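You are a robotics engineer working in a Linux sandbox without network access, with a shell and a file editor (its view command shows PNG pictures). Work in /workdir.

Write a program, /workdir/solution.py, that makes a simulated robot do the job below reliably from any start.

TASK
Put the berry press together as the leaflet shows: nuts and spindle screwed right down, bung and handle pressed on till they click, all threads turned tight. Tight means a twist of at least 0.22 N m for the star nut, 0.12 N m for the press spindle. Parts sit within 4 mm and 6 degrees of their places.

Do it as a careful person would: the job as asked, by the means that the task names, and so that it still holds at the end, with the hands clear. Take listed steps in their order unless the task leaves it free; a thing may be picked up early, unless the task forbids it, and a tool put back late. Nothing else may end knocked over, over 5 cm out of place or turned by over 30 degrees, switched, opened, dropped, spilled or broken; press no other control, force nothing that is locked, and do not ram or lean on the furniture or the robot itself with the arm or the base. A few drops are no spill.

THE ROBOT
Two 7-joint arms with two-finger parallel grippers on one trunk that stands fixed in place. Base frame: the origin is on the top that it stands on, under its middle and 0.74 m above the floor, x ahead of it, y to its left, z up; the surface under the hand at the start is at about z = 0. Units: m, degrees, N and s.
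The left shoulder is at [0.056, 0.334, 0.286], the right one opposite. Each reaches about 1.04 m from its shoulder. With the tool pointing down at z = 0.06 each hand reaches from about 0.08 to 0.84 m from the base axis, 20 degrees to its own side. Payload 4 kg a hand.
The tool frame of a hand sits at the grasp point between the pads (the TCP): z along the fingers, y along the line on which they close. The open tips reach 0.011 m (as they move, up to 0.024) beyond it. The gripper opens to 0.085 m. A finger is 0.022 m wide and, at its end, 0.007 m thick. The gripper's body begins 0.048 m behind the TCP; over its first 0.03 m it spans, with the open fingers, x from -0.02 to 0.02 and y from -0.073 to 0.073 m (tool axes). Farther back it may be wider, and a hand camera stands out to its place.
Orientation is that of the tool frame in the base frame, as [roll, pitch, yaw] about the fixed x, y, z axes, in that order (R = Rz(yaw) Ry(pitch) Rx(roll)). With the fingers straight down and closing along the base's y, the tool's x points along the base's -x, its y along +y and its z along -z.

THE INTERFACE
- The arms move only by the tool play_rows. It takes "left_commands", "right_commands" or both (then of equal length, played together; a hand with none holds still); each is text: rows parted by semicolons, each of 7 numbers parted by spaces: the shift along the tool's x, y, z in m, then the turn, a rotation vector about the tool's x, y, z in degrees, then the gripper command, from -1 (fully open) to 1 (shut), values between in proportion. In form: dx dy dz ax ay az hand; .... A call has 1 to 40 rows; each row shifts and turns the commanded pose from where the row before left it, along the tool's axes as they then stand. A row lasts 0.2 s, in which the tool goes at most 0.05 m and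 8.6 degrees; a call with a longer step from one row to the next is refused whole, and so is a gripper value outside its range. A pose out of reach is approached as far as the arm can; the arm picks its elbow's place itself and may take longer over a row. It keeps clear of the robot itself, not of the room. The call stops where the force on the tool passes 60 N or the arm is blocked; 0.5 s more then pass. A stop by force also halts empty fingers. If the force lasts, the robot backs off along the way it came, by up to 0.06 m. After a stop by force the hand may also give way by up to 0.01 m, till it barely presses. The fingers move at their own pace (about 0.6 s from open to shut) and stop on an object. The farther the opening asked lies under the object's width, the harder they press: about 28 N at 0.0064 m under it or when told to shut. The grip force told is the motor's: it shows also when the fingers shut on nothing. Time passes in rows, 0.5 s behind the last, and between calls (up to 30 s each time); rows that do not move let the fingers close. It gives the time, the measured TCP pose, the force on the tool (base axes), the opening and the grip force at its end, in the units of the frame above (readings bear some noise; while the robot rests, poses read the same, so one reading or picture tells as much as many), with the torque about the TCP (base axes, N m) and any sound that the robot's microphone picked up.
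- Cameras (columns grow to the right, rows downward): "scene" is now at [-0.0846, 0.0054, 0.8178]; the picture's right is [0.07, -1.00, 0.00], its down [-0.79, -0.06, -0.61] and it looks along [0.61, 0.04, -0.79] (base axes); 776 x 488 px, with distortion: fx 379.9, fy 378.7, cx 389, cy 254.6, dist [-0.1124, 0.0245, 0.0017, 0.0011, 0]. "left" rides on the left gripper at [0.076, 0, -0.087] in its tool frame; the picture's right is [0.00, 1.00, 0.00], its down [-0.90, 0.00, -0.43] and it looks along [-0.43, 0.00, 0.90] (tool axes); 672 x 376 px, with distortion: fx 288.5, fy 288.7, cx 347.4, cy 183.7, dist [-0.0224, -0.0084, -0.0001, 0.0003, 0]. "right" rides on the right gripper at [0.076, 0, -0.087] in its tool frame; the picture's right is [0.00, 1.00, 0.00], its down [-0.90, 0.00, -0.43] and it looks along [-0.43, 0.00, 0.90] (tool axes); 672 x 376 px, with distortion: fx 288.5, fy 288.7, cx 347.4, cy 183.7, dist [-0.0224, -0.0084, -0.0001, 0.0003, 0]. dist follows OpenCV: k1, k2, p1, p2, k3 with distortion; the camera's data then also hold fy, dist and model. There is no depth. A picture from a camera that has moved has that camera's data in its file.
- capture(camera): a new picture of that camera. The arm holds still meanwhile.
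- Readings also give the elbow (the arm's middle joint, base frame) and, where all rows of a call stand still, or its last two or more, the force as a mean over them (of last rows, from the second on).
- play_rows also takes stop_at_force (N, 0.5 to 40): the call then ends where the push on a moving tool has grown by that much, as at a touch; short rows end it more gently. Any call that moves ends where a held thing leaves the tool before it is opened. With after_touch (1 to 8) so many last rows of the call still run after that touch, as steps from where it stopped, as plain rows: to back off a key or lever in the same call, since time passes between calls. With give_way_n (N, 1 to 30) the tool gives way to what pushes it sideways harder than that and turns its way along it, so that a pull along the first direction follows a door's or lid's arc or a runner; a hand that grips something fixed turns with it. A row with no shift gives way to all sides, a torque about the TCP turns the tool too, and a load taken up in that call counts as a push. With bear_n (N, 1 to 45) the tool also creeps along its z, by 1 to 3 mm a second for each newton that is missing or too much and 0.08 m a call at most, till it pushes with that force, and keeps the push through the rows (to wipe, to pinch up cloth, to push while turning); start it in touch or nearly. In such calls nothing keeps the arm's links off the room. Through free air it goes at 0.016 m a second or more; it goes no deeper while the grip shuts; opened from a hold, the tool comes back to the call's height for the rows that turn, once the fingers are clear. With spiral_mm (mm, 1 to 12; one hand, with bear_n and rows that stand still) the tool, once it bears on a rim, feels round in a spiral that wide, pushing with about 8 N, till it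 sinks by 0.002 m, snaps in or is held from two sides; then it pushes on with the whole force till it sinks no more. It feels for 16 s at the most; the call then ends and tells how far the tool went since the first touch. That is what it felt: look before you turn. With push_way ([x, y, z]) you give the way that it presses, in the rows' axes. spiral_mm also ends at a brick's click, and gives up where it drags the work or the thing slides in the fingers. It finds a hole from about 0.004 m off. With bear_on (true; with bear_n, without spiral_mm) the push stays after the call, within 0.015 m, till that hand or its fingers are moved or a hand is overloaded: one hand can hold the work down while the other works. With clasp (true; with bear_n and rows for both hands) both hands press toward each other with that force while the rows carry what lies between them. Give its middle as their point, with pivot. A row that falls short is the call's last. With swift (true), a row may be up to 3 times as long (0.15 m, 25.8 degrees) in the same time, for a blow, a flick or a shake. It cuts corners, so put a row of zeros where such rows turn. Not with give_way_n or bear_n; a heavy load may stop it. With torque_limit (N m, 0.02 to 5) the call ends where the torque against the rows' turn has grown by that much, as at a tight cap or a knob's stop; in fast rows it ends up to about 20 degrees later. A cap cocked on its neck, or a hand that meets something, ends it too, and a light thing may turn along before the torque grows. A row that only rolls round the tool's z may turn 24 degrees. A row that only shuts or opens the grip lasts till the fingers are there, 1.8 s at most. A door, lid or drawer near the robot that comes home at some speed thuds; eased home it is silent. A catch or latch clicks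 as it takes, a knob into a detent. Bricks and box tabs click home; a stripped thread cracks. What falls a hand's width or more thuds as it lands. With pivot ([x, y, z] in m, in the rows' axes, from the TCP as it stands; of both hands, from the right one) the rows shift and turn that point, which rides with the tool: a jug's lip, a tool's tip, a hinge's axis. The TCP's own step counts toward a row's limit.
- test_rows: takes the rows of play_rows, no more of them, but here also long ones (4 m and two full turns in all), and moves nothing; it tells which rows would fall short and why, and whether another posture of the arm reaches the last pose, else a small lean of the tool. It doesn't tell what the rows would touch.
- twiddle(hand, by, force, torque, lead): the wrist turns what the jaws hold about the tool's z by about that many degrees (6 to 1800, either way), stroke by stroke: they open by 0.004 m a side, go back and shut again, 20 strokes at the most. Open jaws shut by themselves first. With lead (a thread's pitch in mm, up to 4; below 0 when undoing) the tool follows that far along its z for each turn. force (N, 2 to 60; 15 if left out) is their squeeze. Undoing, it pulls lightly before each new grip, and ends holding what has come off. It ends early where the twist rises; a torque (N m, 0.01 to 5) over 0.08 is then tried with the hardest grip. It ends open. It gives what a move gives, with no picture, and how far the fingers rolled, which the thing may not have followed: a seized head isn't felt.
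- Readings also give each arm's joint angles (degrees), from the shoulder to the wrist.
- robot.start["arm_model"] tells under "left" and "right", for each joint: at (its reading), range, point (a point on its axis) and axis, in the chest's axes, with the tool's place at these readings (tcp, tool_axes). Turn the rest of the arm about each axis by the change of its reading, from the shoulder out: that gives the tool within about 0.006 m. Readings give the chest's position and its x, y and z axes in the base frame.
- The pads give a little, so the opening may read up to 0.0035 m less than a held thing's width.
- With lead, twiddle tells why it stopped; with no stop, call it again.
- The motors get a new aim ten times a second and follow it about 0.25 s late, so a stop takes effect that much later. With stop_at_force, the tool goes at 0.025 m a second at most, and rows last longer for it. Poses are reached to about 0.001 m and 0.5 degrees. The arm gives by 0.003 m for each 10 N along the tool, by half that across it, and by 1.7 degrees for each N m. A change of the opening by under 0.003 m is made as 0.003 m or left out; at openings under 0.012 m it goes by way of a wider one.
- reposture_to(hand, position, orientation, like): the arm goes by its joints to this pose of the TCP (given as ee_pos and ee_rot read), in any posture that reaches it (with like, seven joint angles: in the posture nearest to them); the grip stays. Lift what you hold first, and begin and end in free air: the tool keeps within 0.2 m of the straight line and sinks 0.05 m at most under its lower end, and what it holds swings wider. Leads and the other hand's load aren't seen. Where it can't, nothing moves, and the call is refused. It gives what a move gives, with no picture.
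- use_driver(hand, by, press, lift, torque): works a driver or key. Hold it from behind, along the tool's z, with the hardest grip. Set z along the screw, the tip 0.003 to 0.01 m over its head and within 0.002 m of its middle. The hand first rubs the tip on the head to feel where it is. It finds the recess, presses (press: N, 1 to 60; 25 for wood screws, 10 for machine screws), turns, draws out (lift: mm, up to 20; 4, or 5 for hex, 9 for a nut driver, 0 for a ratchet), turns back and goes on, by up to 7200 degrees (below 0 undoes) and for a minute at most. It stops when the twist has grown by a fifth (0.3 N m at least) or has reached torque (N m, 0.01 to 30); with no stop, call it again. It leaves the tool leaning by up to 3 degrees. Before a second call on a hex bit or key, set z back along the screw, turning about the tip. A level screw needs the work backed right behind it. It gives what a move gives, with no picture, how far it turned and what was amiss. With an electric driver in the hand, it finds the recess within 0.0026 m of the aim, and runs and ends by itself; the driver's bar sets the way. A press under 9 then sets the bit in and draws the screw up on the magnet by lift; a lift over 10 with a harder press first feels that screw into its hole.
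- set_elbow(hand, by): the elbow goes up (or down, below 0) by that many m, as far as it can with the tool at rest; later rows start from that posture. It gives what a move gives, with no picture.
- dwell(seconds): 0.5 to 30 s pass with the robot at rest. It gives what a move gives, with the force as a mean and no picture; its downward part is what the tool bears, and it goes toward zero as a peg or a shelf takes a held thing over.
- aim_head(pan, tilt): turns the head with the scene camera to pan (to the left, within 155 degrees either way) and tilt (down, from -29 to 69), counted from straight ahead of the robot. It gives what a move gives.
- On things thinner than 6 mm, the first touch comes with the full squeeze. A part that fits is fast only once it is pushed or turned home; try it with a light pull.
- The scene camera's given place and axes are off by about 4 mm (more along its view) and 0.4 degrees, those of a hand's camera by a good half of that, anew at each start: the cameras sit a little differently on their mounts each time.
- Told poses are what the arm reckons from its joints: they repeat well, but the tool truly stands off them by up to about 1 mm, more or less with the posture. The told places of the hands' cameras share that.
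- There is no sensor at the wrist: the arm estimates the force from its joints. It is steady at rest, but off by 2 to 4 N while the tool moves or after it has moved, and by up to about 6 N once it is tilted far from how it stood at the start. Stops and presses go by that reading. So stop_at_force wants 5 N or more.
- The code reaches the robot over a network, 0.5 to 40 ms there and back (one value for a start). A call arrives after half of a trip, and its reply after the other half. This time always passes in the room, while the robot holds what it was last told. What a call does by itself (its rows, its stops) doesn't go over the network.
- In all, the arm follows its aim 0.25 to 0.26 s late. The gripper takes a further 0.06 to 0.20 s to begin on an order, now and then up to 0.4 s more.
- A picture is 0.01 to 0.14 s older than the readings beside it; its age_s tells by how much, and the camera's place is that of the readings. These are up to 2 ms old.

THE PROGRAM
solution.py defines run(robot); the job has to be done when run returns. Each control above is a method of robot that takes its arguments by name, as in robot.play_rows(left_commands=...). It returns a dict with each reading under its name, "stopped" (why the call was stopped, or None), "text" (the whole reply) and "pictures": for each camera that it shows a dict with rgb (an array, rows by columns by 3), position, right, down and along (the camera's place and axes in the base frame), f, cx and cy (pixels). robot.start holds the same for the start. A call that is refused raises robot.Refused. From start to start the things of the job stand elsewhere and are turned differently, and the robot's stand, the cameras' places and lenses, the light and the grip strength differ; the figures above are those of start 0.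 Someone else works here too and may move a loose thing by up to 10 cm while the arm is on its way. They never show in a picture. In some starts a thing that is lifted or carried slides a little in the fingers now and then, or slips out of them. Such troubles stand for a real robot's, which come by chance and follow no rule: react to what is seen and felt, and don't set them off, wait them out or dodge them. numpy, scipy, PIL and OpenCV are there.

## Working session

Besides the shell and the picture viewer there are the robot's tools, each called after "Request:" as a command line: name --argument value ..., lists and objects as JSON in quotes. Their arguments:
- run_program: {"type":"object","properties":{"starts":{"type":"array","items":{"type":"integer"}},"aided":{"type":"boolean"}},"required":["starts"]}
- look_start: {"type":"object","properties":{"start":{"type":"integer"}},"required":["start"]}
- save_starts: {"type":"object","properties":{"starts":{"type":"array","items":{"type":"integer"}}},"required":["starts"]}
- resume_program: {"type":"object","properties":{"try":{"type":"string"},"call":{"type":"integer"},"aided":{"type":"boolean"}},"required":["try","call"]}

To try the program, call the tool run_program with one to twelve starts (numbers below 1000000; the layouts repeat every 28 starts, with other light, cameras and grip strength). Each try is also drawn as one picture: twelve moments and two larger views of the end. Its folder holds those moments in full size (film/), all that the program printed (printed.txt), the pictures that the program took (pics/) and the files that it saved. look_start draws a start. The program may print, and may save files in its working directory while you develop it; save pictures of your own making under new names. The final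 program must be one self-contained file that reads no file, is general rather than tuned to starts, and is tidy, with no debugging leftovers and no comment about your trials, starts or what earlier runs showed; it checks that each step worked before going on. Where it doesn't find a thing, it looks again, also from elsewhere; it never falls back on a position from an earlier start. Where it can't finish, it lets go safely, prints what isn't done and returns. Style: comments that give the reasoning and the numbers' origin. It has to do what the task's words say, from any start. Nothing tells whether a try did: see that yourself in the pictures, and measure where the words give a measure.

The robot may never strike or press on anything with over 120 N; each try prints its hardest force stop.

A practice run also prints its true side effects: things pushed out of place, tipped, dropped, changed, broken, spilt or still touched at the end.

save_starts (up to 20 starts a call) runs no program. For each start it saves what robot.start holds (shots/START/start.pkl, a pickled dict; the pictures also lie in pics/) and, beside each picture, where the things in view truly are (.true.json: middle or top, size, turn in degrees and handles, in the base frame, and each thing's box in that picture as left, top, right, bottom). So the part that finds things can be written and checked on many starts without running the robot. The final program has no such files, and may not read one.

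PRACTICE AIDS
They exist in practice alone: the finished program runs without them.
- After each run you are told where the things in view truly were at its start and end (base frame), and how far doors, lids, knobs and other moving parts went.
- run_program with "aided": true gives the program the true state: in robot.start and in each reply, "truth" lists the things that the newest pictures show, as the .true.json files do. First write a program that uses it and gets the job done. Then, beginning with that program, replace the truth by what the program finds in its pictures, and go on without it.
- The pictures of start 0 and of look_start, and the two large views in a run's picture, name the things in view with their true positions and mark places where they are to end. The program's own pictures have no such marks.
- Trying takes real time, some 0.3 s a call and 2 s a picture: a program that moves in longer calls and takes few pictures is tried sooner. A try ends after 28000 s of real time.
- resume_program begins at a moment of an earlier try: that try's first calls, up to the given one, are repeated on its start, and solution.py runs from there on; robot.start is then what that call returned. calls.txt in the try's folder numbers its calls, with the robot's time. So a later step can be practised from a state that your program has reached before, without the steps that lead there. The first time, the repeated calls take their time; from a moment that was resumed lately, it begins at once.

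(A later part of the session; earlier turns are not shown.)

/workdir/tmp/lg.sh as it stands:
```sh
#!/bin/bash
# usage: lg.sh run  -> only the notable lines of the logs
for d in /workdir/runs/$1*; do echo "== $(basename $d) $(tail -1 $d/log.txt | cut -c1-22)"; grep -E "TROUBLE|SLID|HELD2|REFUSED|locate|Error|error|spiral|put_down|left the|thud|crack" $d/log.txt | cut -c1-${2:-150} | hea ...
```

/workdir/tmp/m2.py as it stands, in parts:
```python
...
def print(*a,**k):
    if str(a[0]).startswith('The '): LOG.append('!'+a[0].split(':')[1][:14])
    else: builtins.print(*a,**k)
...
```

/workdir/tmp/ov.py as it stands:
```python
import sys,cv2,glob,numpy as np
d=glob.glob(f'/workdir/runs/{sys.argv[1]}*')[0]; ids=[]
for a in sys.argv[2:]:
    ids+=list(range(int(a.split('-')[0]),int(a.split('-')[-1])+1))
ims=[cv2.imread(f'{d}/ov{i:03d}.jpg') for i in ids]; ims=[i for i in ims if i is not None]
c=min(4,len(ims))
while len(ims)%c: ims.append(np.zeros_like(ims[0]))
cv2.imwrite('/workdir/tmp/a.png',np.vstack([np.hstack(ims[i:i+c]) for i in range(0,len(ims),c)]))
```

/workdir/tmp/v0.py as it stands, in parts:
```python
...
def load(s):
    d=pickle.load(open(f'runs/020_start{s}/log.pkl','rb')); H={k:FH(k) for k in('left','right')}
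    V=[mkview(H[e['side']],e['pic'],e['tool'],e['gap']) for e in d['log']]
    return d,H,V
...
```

```bash
cd /workdir && tmp/lg.sh 025 170 60 2>/dev/null | cut -c1-170 | head -150
```

```text
== 025_start1 [  1620 #607 c 194] EN
[   210 # 93 c 106] TROUBLE in pass_over : the fingers have met something on their way to it
[   229 #109 c 107] TROUBLE in pass_over : the fingers have met something on their way to it
[   230 #111 c 107]   held bung 0.38 SLID vs grip d [ 0.2 -0.   0.1] r [-0.  -0.7 -0.1] mid [330.   20.3 252.3] tilt 29 err [3.  3.3 3.3]
[   233 #114 c 108]   HELD2 bung 1.42 vs grip d [ 1.9 -0.1 -1.2] r [ 0.  28.9 -0.1] mid [326.6  17.8 247.5] tilt 53 err [-0.4  0.8 -1.5]
[   238 #116 c 108] TROUBLE in attempt : it has slid in the fingers
[   575 #303 c 145]     play_rows {'bear_n': 8, 'spiral_mm': 4} ['stopped in row 2 (left hand): it sank and bears '] p [512.2  55.9 173.8] F [ 0.9 -0.9 -2.2] gap 30.0
[   598 #317 c 149]   held star nut 0.56 SLID vs grip d [-0.5  0.  -0.4] r [0.  1.9 0. ] mid [785.7 227.9  78.1] tilt 2 err [ 0.7 -0.1 -0.9]
[   609 #323 c 149]   HELD2 star nut 0.55 vs grip d [ 0.1  0.  -1. ] r [-0.1  3.   0.3] mid [786.1 227.8  78.8] tilt 3 err [ 1.1 -0.2 -0.2]
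[   614 #325 c 149]   put_down
[   865 #375 c 152] TROUBLE in close_on : the fingers have closed to 37 mm, not 32
[   867 #377 c 152]   locate
[   904 #395 c 154] TROUBLE in close_on : the fingers have closed to 37 mm, not 32
[   906 #397 c 154]   locate
[   942 #415 c 157] TROUBLE in close_on : the fingers have closed to 37 mm, not 32
[   944 #417 c 157]   locate
[   981 #435 c 159] TROUBLE in close_on : the fingers have closed to 37 mm, not 32
[   983 #437 c 159]   locate
[  1029 #458 c 161]   held star nut 0.60 SLID vs grip d [0.1 0.  0. ] r [0.  1.2 0. ] mid [741.5 126.6  78. ] tilt 2 err [-0.5 -0.4 -3. ]
[  1035 #462 c 162]   HELD2 star nut 0.61 vs grip d [ 1.   0.  -1.2] r [-0.   2.7  0.1] mid [742.5 126.4  79.3] tilt 3 err [ 0.5 -0.6 -1.7]
[  1267 #492 c 176] TROUBLE in confirm : it doesn't lie as it was seen before
[  1267 #492 c 176]   locate
[  1568 #570 c 192]   put_down
== 025_start2 [  1444 #497 c 181] EN
[   194 # 75 c  98]   put_down
[   521 #248 c 156] REFUSED reposture_to [694.6  -9.  225.7] it found no way there; nothing moved
[   523 #250 c 156] REFUSED reposture_to [694.6  -9.  225.7] it found no way there; nothing moved
[   607 #300 c 160]   held yoke 0.59 SLID vs grip d [ 0.6 -0.   0.5] r [0.1 0.8 0.4] mid [461.7  26.2 207.7] tilt 0 err [-0.3  0.2 -0.3]
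[   612 #303 c 161]   HELD2 yoke 0.70 vs grip d [ 0.9  0.  -0.3] r [0.5 0.3 0.3] mid [461.8  26.5 208.2] tilt 1 err [-0.2  0.5  0.2]
[   618 #307 c 161]   held yoke 0.59 SLID vs grip d [ 0.9 -0.  -0.3] r [0.5 0.4 0.3] mid [461.5  26.2 200. ] tilt 0 err [-0.5  0.2  0. ]
[   623 #310 c 161]   HELD2 yoke 0.68 vs grip d [ 0.9  0.1 -0.3] r [0.5 0.2 0.2] mid [461.5  26.2 200. ] tilt 0 err [-0.5  0.2 -0. ]
[   638 #314 c 162]     play_rows {'bear_n': 8, 'spiral_mm': 4} ['stopped in row 2 (left hand): it sank and bears '] p [461.8  -6.8 174.6] F [ 0.1  0.3 -0.5] gap 30.1
[   652 #325 c 163] TROUBLE in close_on : the fingers have closed to 37 mm, not 32
[   654 #327 c 163]   locate
[   685 #346 c 165]   held star nut 0.59 SLID vs grip d [-0.6 -0.  -0.5] r [-0.   1.3 -0. ] mid [635.2 212.8  78.9] tilt 2 err [ 0.2 -0.2 -1.1]
[   693 #351 c 165]   HELD2 star nut 0.77 vs grip d [-0.3  0.  -1.2] r [ 0.   0.6 -0.1] mid [635.2 212.6  79.6] tilt 1 err [ 0.2 -0.4 -0.4]
[  1163 #415 c 171] TROUBLE in confirm : it doesn't lie as it was seen before
== 025_start21 [  1030 #472 c 160] EN
[   531 #263 c 129]     play_rows {'bear_n': 8, 'spiral_mm': 4} ['stopped in row 2 (left hand): it sank and bears '] p [408.5  74.2 173.9] F [-0.8 -1.9 -1.8] gap 30.0
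[   546 #274 c 130] TROUBLE in close_on : the fingers have closed to 37 mm, not 32
[   549 #276 c 130]   locate
[   574 #292 c 131] TROUBLE in close_on : the fingers have closed to 37 mm, not 32
[   577 #294 c 131]   locate
[   603 #310 c 133] TROUBLE in close_on : the fingers have closed to 37 mm, not 32
[   605 #312 c 133]   locate
[   860 #365 c 138]   held star nut 0.35 SLID vs grip d [0.6 0.1 0.4] r [ 0.   0.8 -0.1] mid [649.7 258.   72.9] tilt 90 err [ 0.7  2.  -2.1]
[   868 #369 c 139]   HELD2 star nut 0.61 vs grip d [ 4.3  0.6 -0.5] r [-1.2  5.2  0.1] mid [648.6 254.3  73.9] tilt 91 err [-1.4 -1.7 -1.1]
[   874 #371 c 139] TROUBLE in attempt : it has slid in the fingers
[   876 #373 c 139]   held star nut 0.47 SLID vs grip d [ 4.3  0.4 -0.5] r [-1.4  5.6 -0.1] mid [648.8 254.3  73.9] tilt 92 err [-1.2 -1.7 -1.1]
[   882 #377 c 139]   HELD2 star nut 0.57 vs grip d [ 3.6  0.3 -2. ] r [-1.2  6.1  0. ] mid [649.  254.9  75.3] tilt 91 err [-1.  -1.1  0.3]
[   887 #379 c 140]   put_down
[   892 #382 c 141]   held star nut 0.57 SLID vs grip d [ 3.4  0.2 -2.1] r [-1.   6.5 -0. ] mid [ 511.  -112.5   93.8] tilt 90 err [-1.  -0.5 -0.2]
[   898 #386 c 142]   HELD2 star nut 0.45 vs grip d [1.8 0.3 1.2] r [-0.3 30.4 -0.5] mid [ 512.5 -111.4   90.5] tilt 89 err [ 0.5  0.6 -3.5]
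[   903 #388 c 142] TROUBLE in put_down : it has slid in the fingers
[   914 #395 c 142]   held star nut 0.55 SLID vs grip d [1.8 0.2 1.2] r [-0.1 31.  -0.8] mid [ 542.3 -196.4  169.5] tilt 37 err [ 2.3 -0.4 -1.5]
[   917 #398 c 143]   HELD2 star nut 0.69 vs grip d [ 2.4  0.1 -0.5] r [ 0.  30.1 -0.7] mid [ 540.5 -196.2  170.2] tilt 37 err [ 0.5 -0.2 -0.8]
[   932 #407 c 143] TROUBLE in close_on : the fingers have closed to 37 mm, not 32
[   935 #411 c 143]   held star nut 0.51 SLID vs grip d [ 1.8  0.1 -1. ] r [-0.  29.9 -0.7] mid [ 540.6 -195.8  170.7] tilt 37 err [ 0.6  0.2 -0.3]
[   940 #415 c 143]   HELD2 star nut 0.70 vs grip d [ 2.3 -0.1 -1.1] r [-0.1 29.8 -0.6] mid [ 540.2 -196.1  170.5] tilt 37 err [ 0.2 -0.1 -0.5]
[   943 #416 c 144]   put_down
[   943 #416 c 145] TROUBLE in put_down : there is no place to set it down
[   946 #418 c 145]   held star nut 0.52 SLID vs grip d [ 2.1  0.  -1.2] r [-0.1 29.6 -0.6] mid [ 540.3 -195.8  170.7] tilt 37 err [ 0.3  0.2 -0.3]
[   950 #421 c 146]   HELD2 star nut 0.70 vs grip d [ 2.2  0.1 -1.2] r [-0.2 29.2 -0.6] mid [ 540.1 -195.9  170.6] tilt 37 err [ 0.1  0.1 -0.4]
[   953 #422 c 146]   put_down
[   953 #422 c 148] TROUBLE in put_down : there is no place to set it down
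[   956 #424 c 148]   held star nut 0.50 SLID vs grip d [ 2.1  0.  -1.3] r [-0.2 29.  -0.6] mid [ 540.2 -195.8  170.7] tilt 37 err [ 0.2  0.2 -0.3]
[   959 #427 c 148]   HELD2 star nut 0.73 vs grip d [ 2.1  0.1 -1.2] r [-0.2 28.6 -0.6] mid [ 540.3 -195.8  170.7] tilt 37 err [ 0.3  0.2 -0.3]
[   964 #431 c 149]   held star nut 0.50 SLID vs grip d [ 2.   0.  -1.3] r [-0.2 28.3 -0.6] mid [ 540.3 -195.6  170.7] tilt 37 err [ 0.3  0.4 -0.3]
[   967 #434 c 149]   HELD2 star nut 0.70 vs grip d [ 2.2  0.  -1.3] r [-0.3 28.5 -0.6] mid [ 540.2 -195.7  170.6] tilt 37 err [ 0.2  0.3 -0.4]
[   981 #442 c 149] TROUBLE in close_on : the fingers have closed to 37 mm, not 32
[   984 #446 c 149]   held star nut 0.49 SLID vs grip d [ 2.1  0.  -1.4] r [-0.3 28.3 -0.6] mid [ 540.2 -195.8  170.7] tilt 37 err [ 0.2  0.2 -0.3]
[   989 #450 c 150]   HELD2 star nut 0.69 vs grip d [ 2.2  0.1 -1.3] r [-0.3 28.6 -0.6] mid [ 540.1 -195.8  170.6] tilt 37 err [ 0.1  0.2 -0.4]
[   992 #451 c 150]   put_down
[   992 #451 c 152] TROUBLE in put_down : there is no place to set it down
[   995 #453 c 152]   held star nut 0.50 SLID vs grip d [ 2.1  0.1 -1.4] r [-0.3 28.3 -0.7] mid [ 540.2 -195.6  170.8] tilt 37 err [ 0.2  0.4 -0.2]
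[   998 #456 c 152]   HELD2 star nut 0.69 vs grip d [ 2.3  0.  -1.6] r [-0.3 28.3 -0.6] mid [ 539.9 -195.8  170.7] tilt 37 err [-0.1  0.2 -0.3]
[  1001 #457 c 152]   put_down
[  1001 #457 c 154] TROUBLE in put_down : there is no place to set it down
[  1003 #459 c 154]   held star nut 0.51 SLID vs grip d [ 2.2  0.  -1.6] r [-0.3 28.  -0.6] mid [ 539.9 -195.7  170.8] tilt 37 err [-0.1  0.3 -0.2]
[  1006 #462 c 154]   HELD2 star nut 0.67 vs grip d [ 2.3  0.  -1.4] r [-0.4 28.  -0.6] mid [ 539.9 -195.9  170.7] tilt 37 err [-0.1  0.1 -0.3]
[  1009 #463 c 154]   put_down
[  1009 #463 c 156] TROUBLE in put_down : there is no place to set it down
[  1012 #465 c 156]   held star nut 0.51 SLID vs grip d [ 2.2  0.  -1.5] r [-0.3 27.8 -0.6] mid [ 540.  -195.8  170.8] tilt 37 err [ 0.   0.2 -0.2]
[  1015 #468 c 156]   HELD2 star nut 0.70 vs grip d [ 2.2  0.  -1.5] r [-0.4 27.5 -0.6] mid [ 539.9 -195.8  170.8] tilt 37 err [-0.1  0.2 -0.2]
[  1018 #469 c 157]   put_down
[  1018 #469 c 158] TROUBLE in put_down : there is no place to set it down
[  1018 #469 c 158]   put_down
[  1018 #469 c 160] TROUBLE in put_down : there is no place to set it down
== 025_start24 [  1178 #620 c 143] EN
[   166 # 69 c  78]   locate
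[   684 #299 c 115] REFUSED reposture_to [  9.  112.3 251.9] it found no way there; nothing moved
[   686 #301 c 115] REFUSED reposture_to [  9.  112.3 251.9] it found no way there; nothing moved
[   686 #302 c 115] REFUSED reposture_to [ 32.7 112.7 246.2] it found no way there; nothing moved
[   801 #371 c 123] REFUSED reposture_to [245.5   6.8 380.7] it found no way there; nothing moved
[   801 #372 c 123] REFUSED reposture_to [  0.3  48.5 287.6] it found no way there; nothing moved
[   804 #374 c 123] REFUSED reposture_to [  0.3  48.5 287.6] it found no way there; nothing moved
[   852 #399 c 125] REFUSED reposture_to [ 19.8  23.2 209.8] it found no way there; nothing moved
[   854 #401 c 125] REFUSED reposture_to [ 19.8  23.2 209.8] it found no way there; nothing moved
[   855 #403 c 125] REFUSED reposture_to [ 19.8  23.2 209.8] it found no way there; nothing moved
[   855 #404 c 125] REFUSED reposture_to [  4.8  10.7 209.8] it found no way there; nothing moved
[   856 #406 c 125] REFUSED reposture_to [  4.8  10.7 209.8] it found no way there; nothing moved
[   857 #408 c 125] REFUSED reposture_to [  4.8  10.7 209.8] it found no way there; nothing moved
[   857 #409 c 125] REFUSED reposture_to [-13.5   4.  209.8] it found no way there; nothing moved
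[   857 #410 c 125] REFUSED reposture_to [  7.3   1.5 214.2] it found no way there; nothing moved
[   857 #411 c 125] REFUSED reposture_to [ 17.7   0.8 216.4] it found no way there; nothing moved
[   857 #412 c 125] REFUSED reposture_to [-33.1   4.  209.8] it found no way there; nothing moved
[   857 #413 c 125] REFUSED reposture_to [ -2.3   1.2 214. ] it found no way there; nothing moved
[   857 #414 c 125] REFUSED reposture_to [ 12.9   0.5 216.3] it found no way there; nothing moved
[   881 #425 c 125] REFUSED reposture_to [-33.1   4.  209.8] it found no way there; nothing moved
[   882 #427 c 125] REFUSED reposture_to [-33.1   4.  209.8] it found no way there; nothing moved
[   883 #429 c 125] REFUSED reposture_to [-33.1   4.  209.8] it found no way there; nothing moved
[   883 #430 c 125] REFUSED reposture_to [-51.5  10.7 209.8] it found no way there; nothing moved
[   883 #431 c 125] REFUSED reposture_to [-14.4 -13.3 221.8] it found no way there; nothing moved
[   883 #432 c 125] REFUSED reposture_to [  5.9 -23.4 228. ] it found no way there; nothing moved
[   883 #433 c 125] REFUSED reposture_to [-66.4  23.2 209.8] it found no way there; nothing moved
[   883 #434 c 125] REFUSED reposture_to [-23.3  -7.6 221.5] it found no way there; nothing moved
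[   883 #435 c 125] REFUSED reposture_to [  1.1 -20.8 227.8] it found no way there; nothing moved
[   883 #436 c 125] REFUSED reposture_to [-76.2  40.2 209.8] it found no way there; nothing moved
[   883 #437 c 125] REFUSED reposture_to [-30.3   0.7 221.3] it found no way there; nothing moved
[   883 #438 c 125] REFUSED reposture_to [ -2.9 -16.8 227.6] it found no way there; nothing moved
[   984 #484 c 133] REFUSED reposture_to [-13.5 -45.1 209.8] it found no way there; nothing moved
[   986 #486 c 133] REFUSED reposture_to [-13.5 -45.1 209.8] it found no way there; nothing moved
[   986 #487 c 133] REFUSED reposture_to [ 40.  -7. 233.] it found no way there; nothing moved
[   986 #488 c 133] REFUSED reposture_to [  4.8 -51.8 209.8] it found no way there; nothing moved
[   987 #490 c 133] REFUSED reposture_to [  4.8 -51.8 209.8] it found no way there; nothing moved
[   987 #491 c 133] REFUSED reposture_to [ 25.8 -30.6 220.9] it found no way there; nothing moved
[   987 #492 c 133] REFUSED reposture_to [-33.1 -45.1 209.8] it found no way there; nothing moved
[   987 #493 c 133] REFUSED reposture_to [  5.9 -25.6 220.8] it found no way there; nothing moved
[   987 #494 c 133] REFUSED reposture_to [ 27.1 -17.9 226.6] it found no way there; nothing moved
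[   987 #495 c 133] REFUSED reposture_to [-51.5 -51.8 209.8] it found no way there; nothing moved
[   987 #496 c 133] REFUSED reposture_to [ -4.1 -28.1 220.4] it found no way there; nothing moved
[   987 #497 c 133] REFUSED reposture_to [ 21.8 -18.9 226.3] it found no way there; nothing moved
[  1013 #510 c 133] REFUSED reposture_to [-13.5 -45.1 209.8] it found no way there; nothing moved
[  1014 #512 c 133] REFUSED reposture_to [-13.5 -45.1 209.8] it found no way there; nothing moved
[  1015 #514 c 133] REFUSED reposture_to [-13.5 -45.1 209.8] it found no way there; nothing moved
[  1015 #515 c 133] REFUSED reposture_to [  4.8 -51.8 209.8] it found no way there; nothing moved
[  1015 #516 c 133] REFUSED reposture_to [ 21.8 -26.9 222.8] it found no way there; nothing moved
[  1015 #517 c 133] REFUSED reposture_to [ 31.2 -15.2 229.4] it found no way there; nothing moved
[  1015 #518 c 133] REFUSED reposture_to [-33.1 -45.1 209.8] it found no way there; nothing moved
[  1015 #519 c 133] REFUSED reposture_to [  1.5 -22.  222.6] it found no way there; nothing moved
[  1015 #520 c 133] REFUSED reposture_to [ 20.7 -12.2 229.3] it found no way there; nothing moved
[  1015 #521 c 133] REFUSED reposture_to [-51.5 -51.8 209.8] it found no way there; nothing moved
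[  1015 #522 c 133] REFUSED reposture_to [ -8.7 -24.5 222.4] it found no way there; nothing moved
[  1015 #523 c 133] REFUSED reposture_to [ 15.4 -13.2 229.2] it found no way there; nothing moved
[  1028 #529 c 133] REFUSED reposture_to [ -66.4 -136.8  209.8] it found no way there; nothing moved
[  1029 #531 c 133] REFUSED reposture_to [ -66.4 -136.8  209.8] it found no way there; nothing moved
[  1030 #533 c 133] REFUSED reposture_to [ -66.4 -136.8  209.8] it found no way there; nothing moved
[  1030 #534 c 133] REFUSED reposture_to [ -76.2 -119.8  209.8] it found no way there; nothing moved
[  1031 #536 c 133] REFUSED reposture_to [ -76.2 -119.8  209.8] it found no way there; nothing moved
== 025_start26 [  1442 #568 c 197] EN
```

```bash
cd /workdir && grep -n -E "nut" runs/025_start1/log.txt | grep -E "pick|confirm|closed|close_on" | cut -c1-200; grep -E "closed|close_on" runs/025_start*/log.txt | grep -E " 32| 36" | cut -c1-140; grep -E "closed|close_on" runs/024*/log.txt | cut -c1-140
```

```text
150:[   580 #307 c 148]   pick star nut ('left', 36, array([ 0. , -3.5, 27.1]), array([ 0. ,  0.3, -1. ]), 'lean', 15)
152:[   588 #311 c 149]   confirm star nut 0.96 d [ 0.8 -1.2  0.1] r [ 0.2 -0.1  1.1] mid [786.  226.7  19. ] tilt 0 err [ 1.  -1.3 -1. ]
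158:[   626 #333 c 150]   pick star nut ('left', 36, array([ 0. ,  0. , 29.6]), array([ 0.,  0., -1.]), 'lean', 0)
160:[   630 #337 c 150]   confirm star nut 0.89 d [-0.5 -0.3  0. ] r [-0.  -0.3  0.3] mid [ 434.5 -112.4   19. ] tilt 0 err [ 0.5 -0.4 -1. ]
179:[   851 #367 c 152]   pick star nut ('left', 32, array([ 7. ,  0. , 27.5]), array([ 0.,  0., -1.]), 'lean', 0)
181:[   859 #372 c 152]   confirm star nut 0.88 d [-0.3 -0.4  0. ] r [-0.  -0.4 -0.9] mid [742.7 126.7  18.7] tilt 0 err [ 0.7 -0.3 -1.3]
186:[   891 #387 c 154]   pick star nut ('left', 32, array([-7. ,  0. , 27.5]), array([ 0.,  0., -1.]), 'lean', 0)
188:[   899 #392 c 154]   confirm star nut 0.84 d [-0.4 -0.3  0.1] r [0.1 0.2 1.7] mid [742.  126.7  19.1] tilt 0 err [-0.  -0.3 -0.9]
193:[   928 #407 c 156]   pick star nut ('left', 32, array([-7. ,  0. , 27.5]), array([ 0.,  0., -1.]), 'lean', 0)
195:[   936 #412 c 157]   confirm star nut 0.98 d [-0.7 -0.1  0.1] r [-0.1  0.5 -1. ] mid [741.8 126.8  19. ] tilt 1 err [-0.2 -0.2 -1. ]
200:[   966 #427 c 158]   pick star nut ('left', 32, array([ 7. ,  0. , 27.5]), array([ 0.,  0., -1.]), 'lean', 0)
202:[   975 #432 c 159]   confirm star nut 0.81 d [-0.1  0.1  0. ] r [-0.3 -0.3  1.7] mid [742.  127.4  19. ] tilt 0 err [ 0.   0.4 -1. ]
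207:[  1006 #447 c 161]   pick star nut ('left', 36, array([ 0. , -7. , 27.1]), array([ 0.,  0., -1.]), 'lean', 0)
209:[  1019 #452 c 161]   confirm star nut 0.83 d [0.1 0.  0.1] r [-0.3 -0.4  0.4] mid [742.4 126.8  18.9] tilt 0 err [ 0.4 -0.2 -1.1]
runs/025_start1/log.txt:[   327 #166 c 114]   closed left 21.5 of 22
runs/025_start1/log.txt:[   369 #191 c 117]   closed left 10.1 of 10
runs/025_start1/log.txt:[   594 #314 c 149]   closed left 32.0 of 36
runs/025_start1/log.txt:[   636 #340 c 150]   closed left 32.0 of 36
runs/025_start1/log.txt:[   865 #375 c 152] TROUBLE in close_on : the fingers have closed to 37 mm, not 32
runs/025_start1/log.txt:[   904 #395 c 154] TROUBLE in close_on : the fingers have closed to 37 mm, not 32
runs/025_start1/log.txt:[   942 #415 c 157] TROUBLE in close_on : the fingers have closed to 37 mm, not 32
runs/025_start1/log.txt:[   981 #435 c 159] TROUBLE in close_on : the fingers have closed to 37 mm, not 32
runs/025_start1/log.txt:[  1025 #455 c 161]   closed left 32.0 of 36
runs/025_start2/log.txt:[   190 # 72 c  97]   closed left 36.5 of 36
runs/025_start2/log.txt:[   652 #325 c 163] TROUBLE in close_on : the fingers have closed to 37 mm, not 32
runs/025_start2/log.txt:[   681 #343 c 165]   closed left 32.0 of 36
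runs/025_start2/log.txt:[   930 #384 c 167]   closed left 32.0 of 36
runs/025_start21/log.txt:[   546 #274 c 130] TROUBLE in close_on : the fingers have closed to 37 mm, not 32
runs/025_start21/log.txt:[   574 #292 c 131] TROUBLE in close_on : the fingers have closed to 37 mm, not 32
runs/025_start21/log.txt:[   603 #310 c 133] TROUBLE in close_on : the fingers have closed to 37 mm, not 32
runs/025_start21/log.txt:[   631 #328 c 134]   closed left 32.1 of 36
runs/025_start21/log.txt:[   932 #407 c 143] TROUBLE in close_on : the fingers have closed to 37 mm, not 32
runs/025_start21/log.txt:[   981 #442 c 149] TROUBLE in close_on : the fingers have closed to 37 mm, not 32
runs/025_start26/log.txt:[   656 #329 c 156]   closed left 32.1 of 36
runs/025_start26/log.txt:[   935 #384 c 164]   closed left 32.1 of 36
runs/025_start26/log.txt:[   970 #405 c 165] TROUBLE in close_on : the fingers have closed to 37 mm, not 32
runs/025_start26/log.txt:[   997 #423 c 167]   closed right 32.1 of 36
runs/025_start6/log.txt:[   582 #297 c 160]   closed left 32.1 of 36
runs/025_start6/log.txt:[   811 #333 c 162]   closed left 32.1 of 36
[   174 # 74 c  63]   closed left 12.0 of 12
[   200 # 89 c  64]   closed right 16.8 of 16
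[   248 #119 c  66]   closed right 22.0 of 22
[   289 #144 c  69]   closed right 10.0 of 10
[   329 #170 c  72]   closed right 24.0 of 24
[   384 #197 c  83]   closed left 18.4 of 19
[   437 #223 c  92]   closed left 17.6 of 19
[   486 #249 c  96]   closed left 30.0 of 30
[   518 #273 c  98]   closed left 32.0 of 36
[   759 #316 c 100]   closed left 32.4 of 36
[  1022 #364 c 108]   closed left 28.8 of 29
[  1052 #380 c 110]   closed right 29.2 of 29
[  1267 #421 c 117]   closed left 23.6 of 24
```

```bash
cd /workdir && python - <<'E'
import pickle,cv2,numpy as np
rec=pickle.load(open('runs/025_start1/rec.pkl','rb'))
for i in range(365,380):
    n,k,r=rec[i]
    print(i,n,{a:(str(b)[:50]) for a,b in k.items() if a in('camera','hand')}, r['left_finger_gap'],r['right_finger_gap'], r['left_ee_pos'],r['left_ee_rot'], [ (t['name'],t.get('turn')) for t in r.get('truth',[]) if 'nut' in t['name']] if n=='capture' else '')
print([t for t in rec[0][2]['truth'] if 'nut' in t['name']])
E
```

```text
365 play_rows {} 0.048 0.0277 [0.4491, 0.1008, 0.2646] [-179.8, 0.1, -151.4] 
366 dwell {} 0.048 0.0277 [0.4491, 0.1009, 0.2642] [-179.8, 0.1, -151.4] Traceback (most recent call last):
  File "<stdin>", line 5, in <module>
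KeyError: 'left_finger_gap'
```

```bash
cd /workdir && python - <<'E'
import pickle,cv2,numpy as np
rec=pickle.load(open('runs/025_start1/rec.pkl','rb'))
ims=[]
for i in (372,392,452,458):
    n,k,r=rec[i]
    p=r['pictures'][k['camera']]
    im=cv2.imdecode(p['rgb'],1)[...,::-1]
    ims.append(cv2.resize(im[110:300,230:470],None,fx=3,fy=3,interpolation=cv2.INTER_CUBIC) if i!=458 else cv2.resize(im[186:376,230:470],None,fx=3,fy=3,interpolation=cv2.INTER_CUBIC))
    print(i,[t for t in r.get('truth',[]) if 'nut' in t['name']])
cv2.imwrite('tmp/a.png',np.vstack([np.hstack(ims[:2]),np.hstack(ims[2:])]))
E
```

```text
372 [{'name': 'star nut', 'centre': [0.742, 0.127, 0.02], 'size': [0.037, 0.032, 0.022], 'yaw': 45.0, 'tilt': 0, 'foot_top_z': [0.009, 0.031]}, {'name': 'star nut', 'centre': [0.449, 0.101, 0.177], 'size': [0.037, 0.032, 0.022], 'yaw': -32.0, 'tilt': 0, 'foot_top_z': [0.166, 0.188]}]
392 [{'name': 'star nut', 'centre': [0.742, 0.127, 0.02], 'size': [0.037, 0.032, 0.022], 'yaw': 45.0, 'tilt': 0, 'foot_top_z': [0.009, 0.031]}, {'name': 'star nut', 'centre': [0.449, 0.101, 0.177], 'size': [0.037, 0.032, 0.022], 'yaw': -32.0, 'tilt': 0, 'foot_top_z': [0.166, 0.188]}]
452 [{'name': 'star nut', 'centre': [0.742, 0.127, 0.02], 'size': [0.037, 0.032, 0.022], 'yaw': 45.0, 'tilt': 0, 'foot_top_z': [0.009, 0.031]}, {'name': 'star nut', 'centre': [0.449, 0.101, 0.177], 'size': [0.037, 0.032, 0.022], 'yaw': -32.0, 'tilt': 0, 'foot_top_z': [0.166, 0.188]}]
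458 [{'name': 'star nut', 'centre': [0.742, 0.127, 0.081], 'size': [0.037, 0.032, 0.022], 'yaw': 45.0, 'tilt': 1, 'foot_top_z': [0.069, 0.092]}, {'name': 'star nut', 'centre': [0.449, 0.101, 0.177], 'size': [0.037, 0.032, 0.022], 'yaw': -32.0, 'tilt': 0, 'foot_top_z': [0.166, 0.188]}]
```

View /workdir/tmp/a.png

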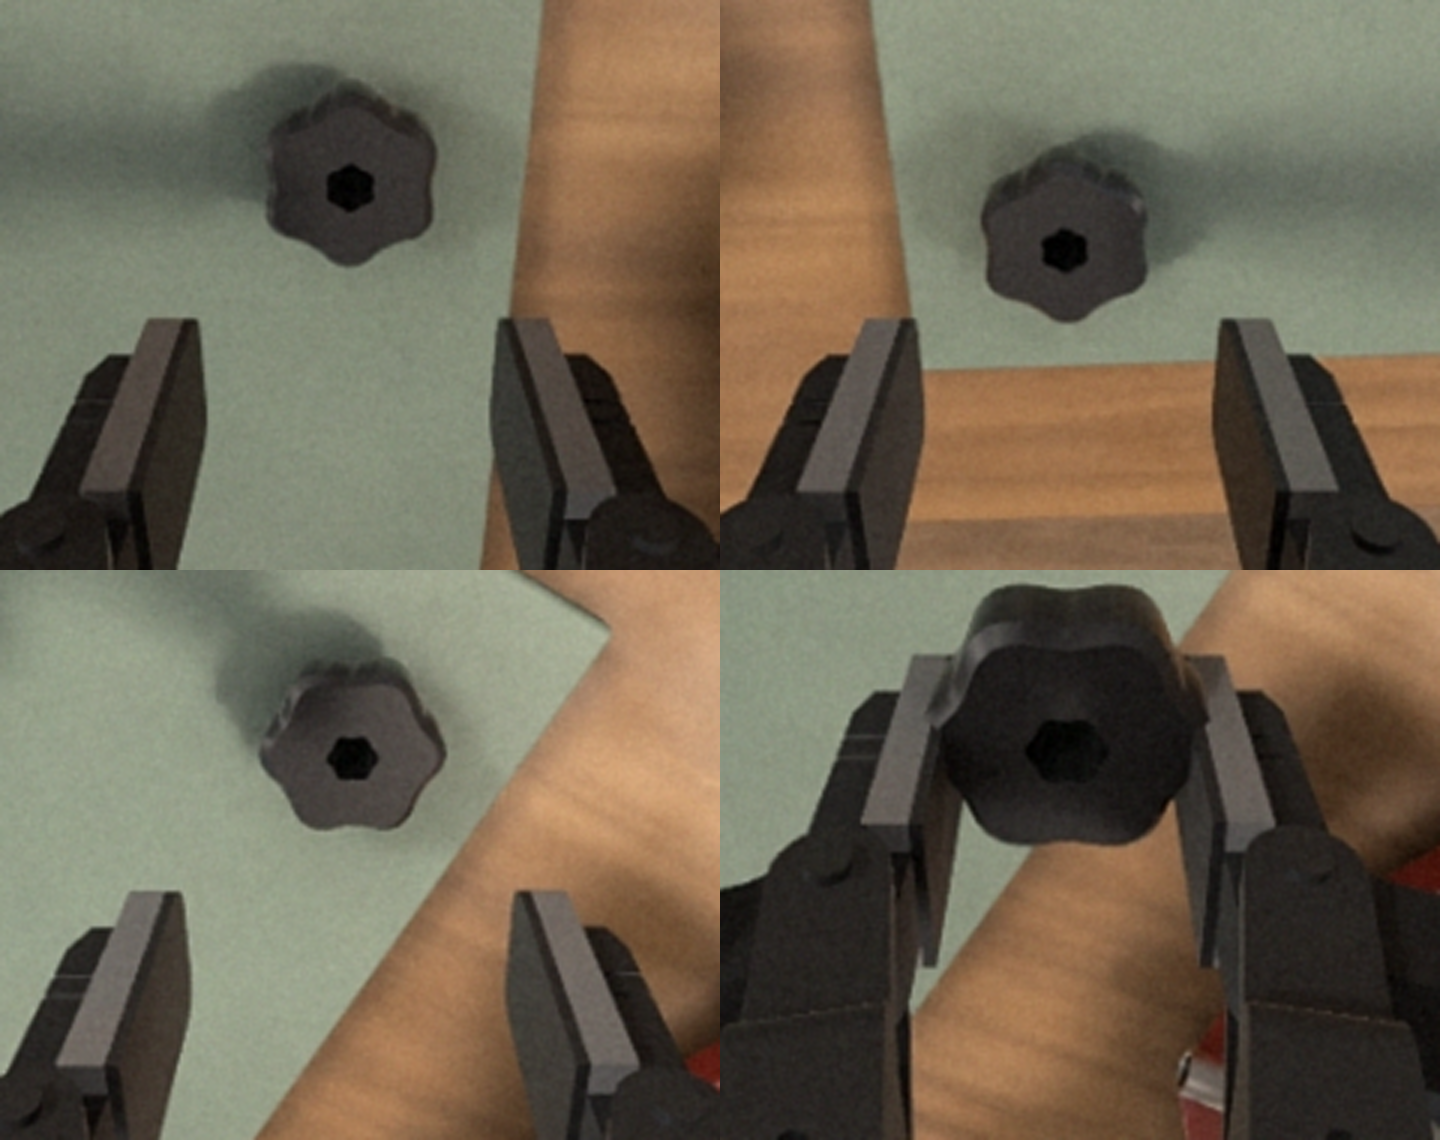

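```bash
cd /workdir && grep -n -A45 "ATTEMPT spindle" runs/025_start26/log.txt | head -40 | cut -c1-190; sed -n '/ATTEMPT bung/,/DONE bung/p' runs/025_start1/log.txt | cut -c1-220 | head -24
```

```text
229:[  1261 #484 c 171] ATTEMPT spindle
230-[  1261 #484 c 173]   pick spindle None
231-[  1261 #484 c 173] TROUBLE in attempt : no hand can get at it
232:[  1261 #484 c 173] ATTEMPT spindle
233-[  1261 #484 c 173]   locate
234-[  1287 #495 c 174]   search spindle r0.18 n3 -> 0.92 mid [666.7 405.2  20.1] tilt 82 err [ 1.7  1.2 -0.9]
235-[  1287 #495 c 175]   pick spindle None
236-[  1287 #495 c 175] TROUBLE in attempt : no hand can get at it
237:[  1287 #495 c 175] ATTEMPT spindle
238-[  1287 #495 c 175]   locate
239-[  1305 #504 c 176]   search spindle r0.18 n3 -> 0.89 mid [666.6 405.1  20.2] tilt 82 err [ 1.6  1.1 -0.8]
240-[  1305 #504 c 178]   pick spindle None
241-[  1305 #504 c 178] TROUBLE in attempt : no hand can get at it
242:[  1305 #504 c 178] ATTEMPT spindle
243-[  1305 #504 c 178]   locate
244-[  1324 #513 c 179]   search spindle r0.18 n3 -> 0.83 mid [666.3 405.6  20.2] tilt 82 err [ 1.3  1.6 -0.8]
245-[  1324 #513 c 181]   pick spindle None
246-[  1324 #513 c 181] TROUBLE in attempt : no hand can get at it
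247:[  1324 #513 c 181] ATTEMPT spindle
248-[  1324 #513 c 181]   locate
249-[  1343 #522 c 182]   search spindle r0.18 n3 -> 0.89 mid [666.6 405.4  20.2] tilt 82 err [ 1.6  1.4 -0.8]
250-[  1343 #522 c 183]   pick spindle None
251-[  1343 #522 c 183] TROUBLE in attempt : no hand can get at it
252:[  1343 #522 c 183] ATTEMPT spindle
253-[  1343 #522 c 183]   locate
254-[  1362 #531 c 184]   search spindle r0.18 n3 -> 0.89 mid [666.4 405.3  20.3] tilt 82 err [ 1.4  1.3 -0.7]
255-[  1362 #531 c 186]   pick spindle None
256-[  1362 #531 c 186] TROUBLE in attempt : no hand can get at it
257:[  1362 #531 c 186] ATTEMPT spindle
258-[  1362 #531 c 186]   locate
259-[  1380 #540 c 187]   search spindle r0.18 n3 -> 0.85 mid [666.6 405.2  20.3] tilt 82 err [ 1.6  1.2 -0.7]
260-[  1380 #540 c 189]   pick spindle None
261-[  1380 #540 c 189] TROUBLE in attempt : no hand can get at it
262:[  1380 #540 c 189] ATTEMPT spindle
263-[  1380 #540 c 189]   locate
264-[  1399 #549 c 190]   search spindle r0.18 n3 -> 0.88 mid [666.7 405.2  20.2] tilt 82 err [ 1.7  1.2 -0.8]
265-[  1399 #549 c 191]   pick spindle None
266-[  1399 #549 c 191] TROUBLE in attempt : no hand can get at it
267:[  1399 #549 c 191] ATTEMPT spindle
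268-[  1399 #549 c 191]   locate
[   131 # 64 c 100] ATTEMPT bung
[   131 # 64 c 104]   pick bung ('left', 12, array([-19.8,   0. ,  -5.3]), array([1. , 0. , 0.3]), 'lean', 15)
[   173 # 72 c 105]   search bung r0.01 n1 -> 1.80 mid [850.3 199.4  17.1] tilt 94 err [ 0.3  0.4 -0.9]
[   173 # 72 c 105]   confirm bung 1.84 d [ 0.2  0.4 -0. ] r [-0.1  0.4 -0.7] mid [850.2 199.4  17.2] tilt 94 err [ 0.2  0.4 -0.8]
[   179 # 75 c 105]   closed left 11.7 of 12
[   182 # 78 c 105]   held bung 0.78  vs grip d [-0.9 -0.  -0.7] r [-0.  0. -0.] mid [851.3 199.2  77. ] tilt 94 err [2.3 1.2 4. ]
[   182 # 78 c 106]   pass_over
[   198 # 84 c 106]   held bung 0.75  vs grip d [-0.9 -0.  -0.7] r [-0.   0.1 -0.1] mid [330.4  18.4 256.8] tilt 29 err [2.4 2.4 2.8]
[   208 # 91 c 106]     play_rows {'stop_at_force': 7} ['stopped in row 13 (right hand): the force on the'] p [336.2   4.1 287.4] F [-1.  -1.1 -2.2] gap 27.3
[   210 # 93 c 106] TROUBLE in pass_over : the fingers have met something on their way to it
[   210 # 93 c 106] ATTEMPT bung
[   211 # 95 c 106]   held bung 0.69  vs grip d [-0.6 -0.  -0.5] r [-0.  -0.1 -0.1] mid [330.6  19.8 253.2] tilt 29 err [2.6 2.8 2.2]
[   211 # 95 c 107]   pass_over
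[   217 #100 c 107]   held bung 0.65  vs grip d [-0.6 -0.  -0.4] r [-0.  -0.  -0.1] mid [329.7  18.6 255.9] tilt 29 err [2.7 2.6 2.9]
[   227 #107 c 107]     play_rows {'stop_at_force': 7} ['stopped in row 13 (right hand): the force on the'] p [335.    3.2 285.1] F [-0.9  1.2 -2.5] gap 27.3
[   229 #109 c 107] TROUBLE in pass_over : the fingers have met something on their way to it
[   229 #109 c 107] ATTEMPT bung
[   230 #111 c 107]   held bung 0.38 SLID vs grip d [ 0.2 -0.   0.1] r [-0.  -0.7 -0.1] mid [330.   20.3 252.3] tilt 29 err [3.  3.3 3.3]
[   233 #114 c 108]   HELD2 bung 1.42 vs grip d [ 1.9 -0.1 -1.2] r [ 0.  28.9 -0.1] mid [326.6  17.8 247.5] tilt 53 err [-0.4  0.8 -1.5]
[   238 #116 c 108] TROUBLE in attempt : it has slid in the fingers
[   238 #116 c 108] ATTEMPT bung
[   238 #118 c 108]   held bung 1.46  vs grip d [ 1.9 -0.1 -1.2] r [ 0.  28.8 -0.1] mid [326.6  17.8 247.5] tilt 53 err [-0.4  0.8 -1.5]
[   238 #118 c 111]   pass_over
[   247 #122 c 111]   held bung 1.30  vs grip d [ 1.7 -0.2 -1.3] r [ 0.1 28.8 -0.1] mid [650.7  41.  341.8] tilt 74 err [ 1.7 -0.  -0.2]
```

```bash
cd /workdir && cat > tmp/track.py <<'E'
import pickle,sys,glob,numpy as np
d=glob.glob(f'/workdir/runs/{sys.argv[1]}*')[0]
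rec=pickle.load(open(d+'/rec.pkl','rb')); last={}
for i,(n,k,r) in enumerate(rec):
    if isinstance(r,dict) and n in('start','capture'):
        for t in r.get('truth',[]):
            if sys.argv[2] in t['name'] and 'centre' in t:
                v=np.r_[np.array(t['centre'])*1e3,t.get('yaw',0),t.get('tilt',0)]
                if t['name'] not in last or np.abs(v-last[t['name']]).max()>2.5:
                    print(i,r.get('clock'),t['name'],v); last[t['name']]=v
E
for s in 1 2 26; do echo $s; python tmp/track.py 025_start$s spindle | head -8; done
```

```text
1
0 0.0 press spindle [750. 415.  21. -88.  82.]
78 None press spindle [767. 414.  21. -11.  82.]
516 None press spindle [768. 413.  80. -11.  82.]
520 None press spindle [ 452.  244.  306. -172.   35.]
537 None press spindle [ 518.   51.  252. -165.    0.]
540 None press spindle [ 518.   51.  228. -165.    0.]
557 None press spindle [ 518.   52.  190. -163.    0.]
2
0 0.0 press spindle [407. 434.  21.  24.  82.]
425 None press spindle [407. 434.  80.  26.  81.]
428 None press spindle [518. 156. 224.  56.  39.]
446 None press spindle [460.  24. 252.  98.   1.]
449 None press spindle [461.  28. 227.  98.   2.]
466 None press spindle [461.  25. 190.  98.   0.]
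26
0 0.0 press spindle [665. 404.  21. 169.  82.]
```

```bash
cd /workdir && python tmp/ov.py 025_start1 1-8 && sed -n '/ATTEMPT spindle/,/DONE spindle/p' runs/025_start1/log.txt | cut -c1-200 | head -12; sed -n '/ATTEMPT spindle/,/DONE spindle/p' runs/025_start2/log.txt | cut -c1-200 | head -8; grep "search spindle" runs/025_start[12]/log.txt | head -8 | cut -c1-160
```

```text
[  1249 #488 c 163] ATTEMPT spindle
[  1249 #488 c 176]   pick spindle ('left', 29, array([-10.3,   0. ,  68. ]), array([1., 0., 0.]), 'lean', 8)
[  1267 #492 c 176]   search spindle r0.12 n1 -> 0.67 mid [768.2 415.4  20.2] tilt 82 err [ 1.2  1.4 -0.8]
[  1267 #492 c 176] TROUBLE in confirm : it doesn't lie as it was seen before
[  1267 #492 c 176] ATTEMPT spindle
[  1267 #492 c 176]   locate
[  1287 #502 c 178]   search spindle r0.18 n3 -> 0.78 mid [769.  415.6  20.2] tilt 82 err [ 2.   1.6 -0.8]
[  1298 #506 c 179]   search spindle r0.02 n3 -> 0.91 mid [768.3 415.7  20.2] tilt 82 err [ 1.3  1.7 -0.8]
[  1298 #506 c 182]   pick spindle ('left', 29, array([14.3,  0. , 68. ]), array([-1.,  0., -0.]), 'lean', 13)
[  1308 #510 c 182]   search spindle r0.01 n1 -> 0.71 mid [768.9 415.9  19.1] tilt 82 err [ 1.9  1.9 -1.9]
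[  1308 #510 c 182]   confirm spindle 0.82 d [ 0.4  0.5 -0.1] r [-0.1  0.  -0.6] mid [768.8 416.1  20.3] tilt 82 err [ 1.8  2.1 -0.7]
[  1314 #513 c 182]   closed left 29.6 of 29
[  1155 #411 c 168] ATTEMPT spindle
[  1155 #411 c 171]   pick spindle ('left', 12, array([17.4,  0. , 43.7]), array([-1. ,  0. , -0.3]), 'lean', 12)
[  1163 #415 c 171]   search spindle r0.12 n1 -> 0.83 mid [407.8 431.5  20.2] tilt 82 err [ 0.8 -2.5 -0.8]
[  1163 #415 c 171] TROUBLE in confirm : it doesn't lie as it was seen before
[  1163 #415 c 171] ATTEMPT spindle
[  1163 #415 c 173]   pick spindle ('left', 12, array([18. ,  0. , 38.9]), array([-1. ,  0. ,  0.3]), 'lean', 23)
[  1170 #419 c 173]   search spindle r0.01 n1 -> 1.03 mid [408.1 431.4  20.2] tilt 82 err [ 1.1 -2.6 -0.8]
[  1170 #419 c 173]   confirm spindle 1.03 d [ 0.3 -0.1  0. ] r [ 0.4 -0.  -0. ] mid [408.  431.4  20.4] tilt 82 err [ 1.  -2.6 -0.6]
runs/025_start1/log.txt:[   131 # 64 c  99]   search spindle r0.30 n3 -> 0.87 mid [750.4 417.2  20.2] tilt 82 err [ 0.4  2.2 -0.8]
runs/025_start1/log.txt:[  1267 #492 c 176]   search spindle r0.12 n1 -> 0.67 mid [768.2 415.4  20.2] tilt 82 err [ 1.2  1.4 -0.8]
runs/025_start1/log.txt:[  1287 #502 c 178]   search spindle r0.18 n3 -> 0.78 mid [769.  415.6  20.2] tilt 82 err [ 2.   1.6 -0.8]
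runs/025_start1/log.txt:[  1298 #506 c 179]   search spindle r0.02 n3 -> 0.91 mid [768.3 415.7  20.2] tilt 82 err [ 1.3  1.7 -0.8]
runs/025_start1/log.txt:[  1308 #510 c 182]   search spindle r0.01 n1 -> 0.71 mid [768.9 415.9  19.1] tilt 82 err [ 1.9  1.9 -1.9]
runs/025_start2/log.txt:[   162 # 65 c  85]   search spindle r0.30 n3 -> 0.85 mid [406.1 431.8  20.2] tilt 82 err [-0.9 -2.2 -0.8]
runs/025_start2/log.txt:[  1163 #415 c 171]   search spindle r0.12 n1 -> 0.83 mid [407.8 431.5  20.2] tilt 82 err [ 0.8 -2.5 -0.8]
runs/025_start2/log.txt:[  1170 #419 c 173]   search spindle r0.01 n1 -> 1.03 mid [408.1 431.4  20.2] tilt 82 err [ 1.1 -2.6 -0.8]
```

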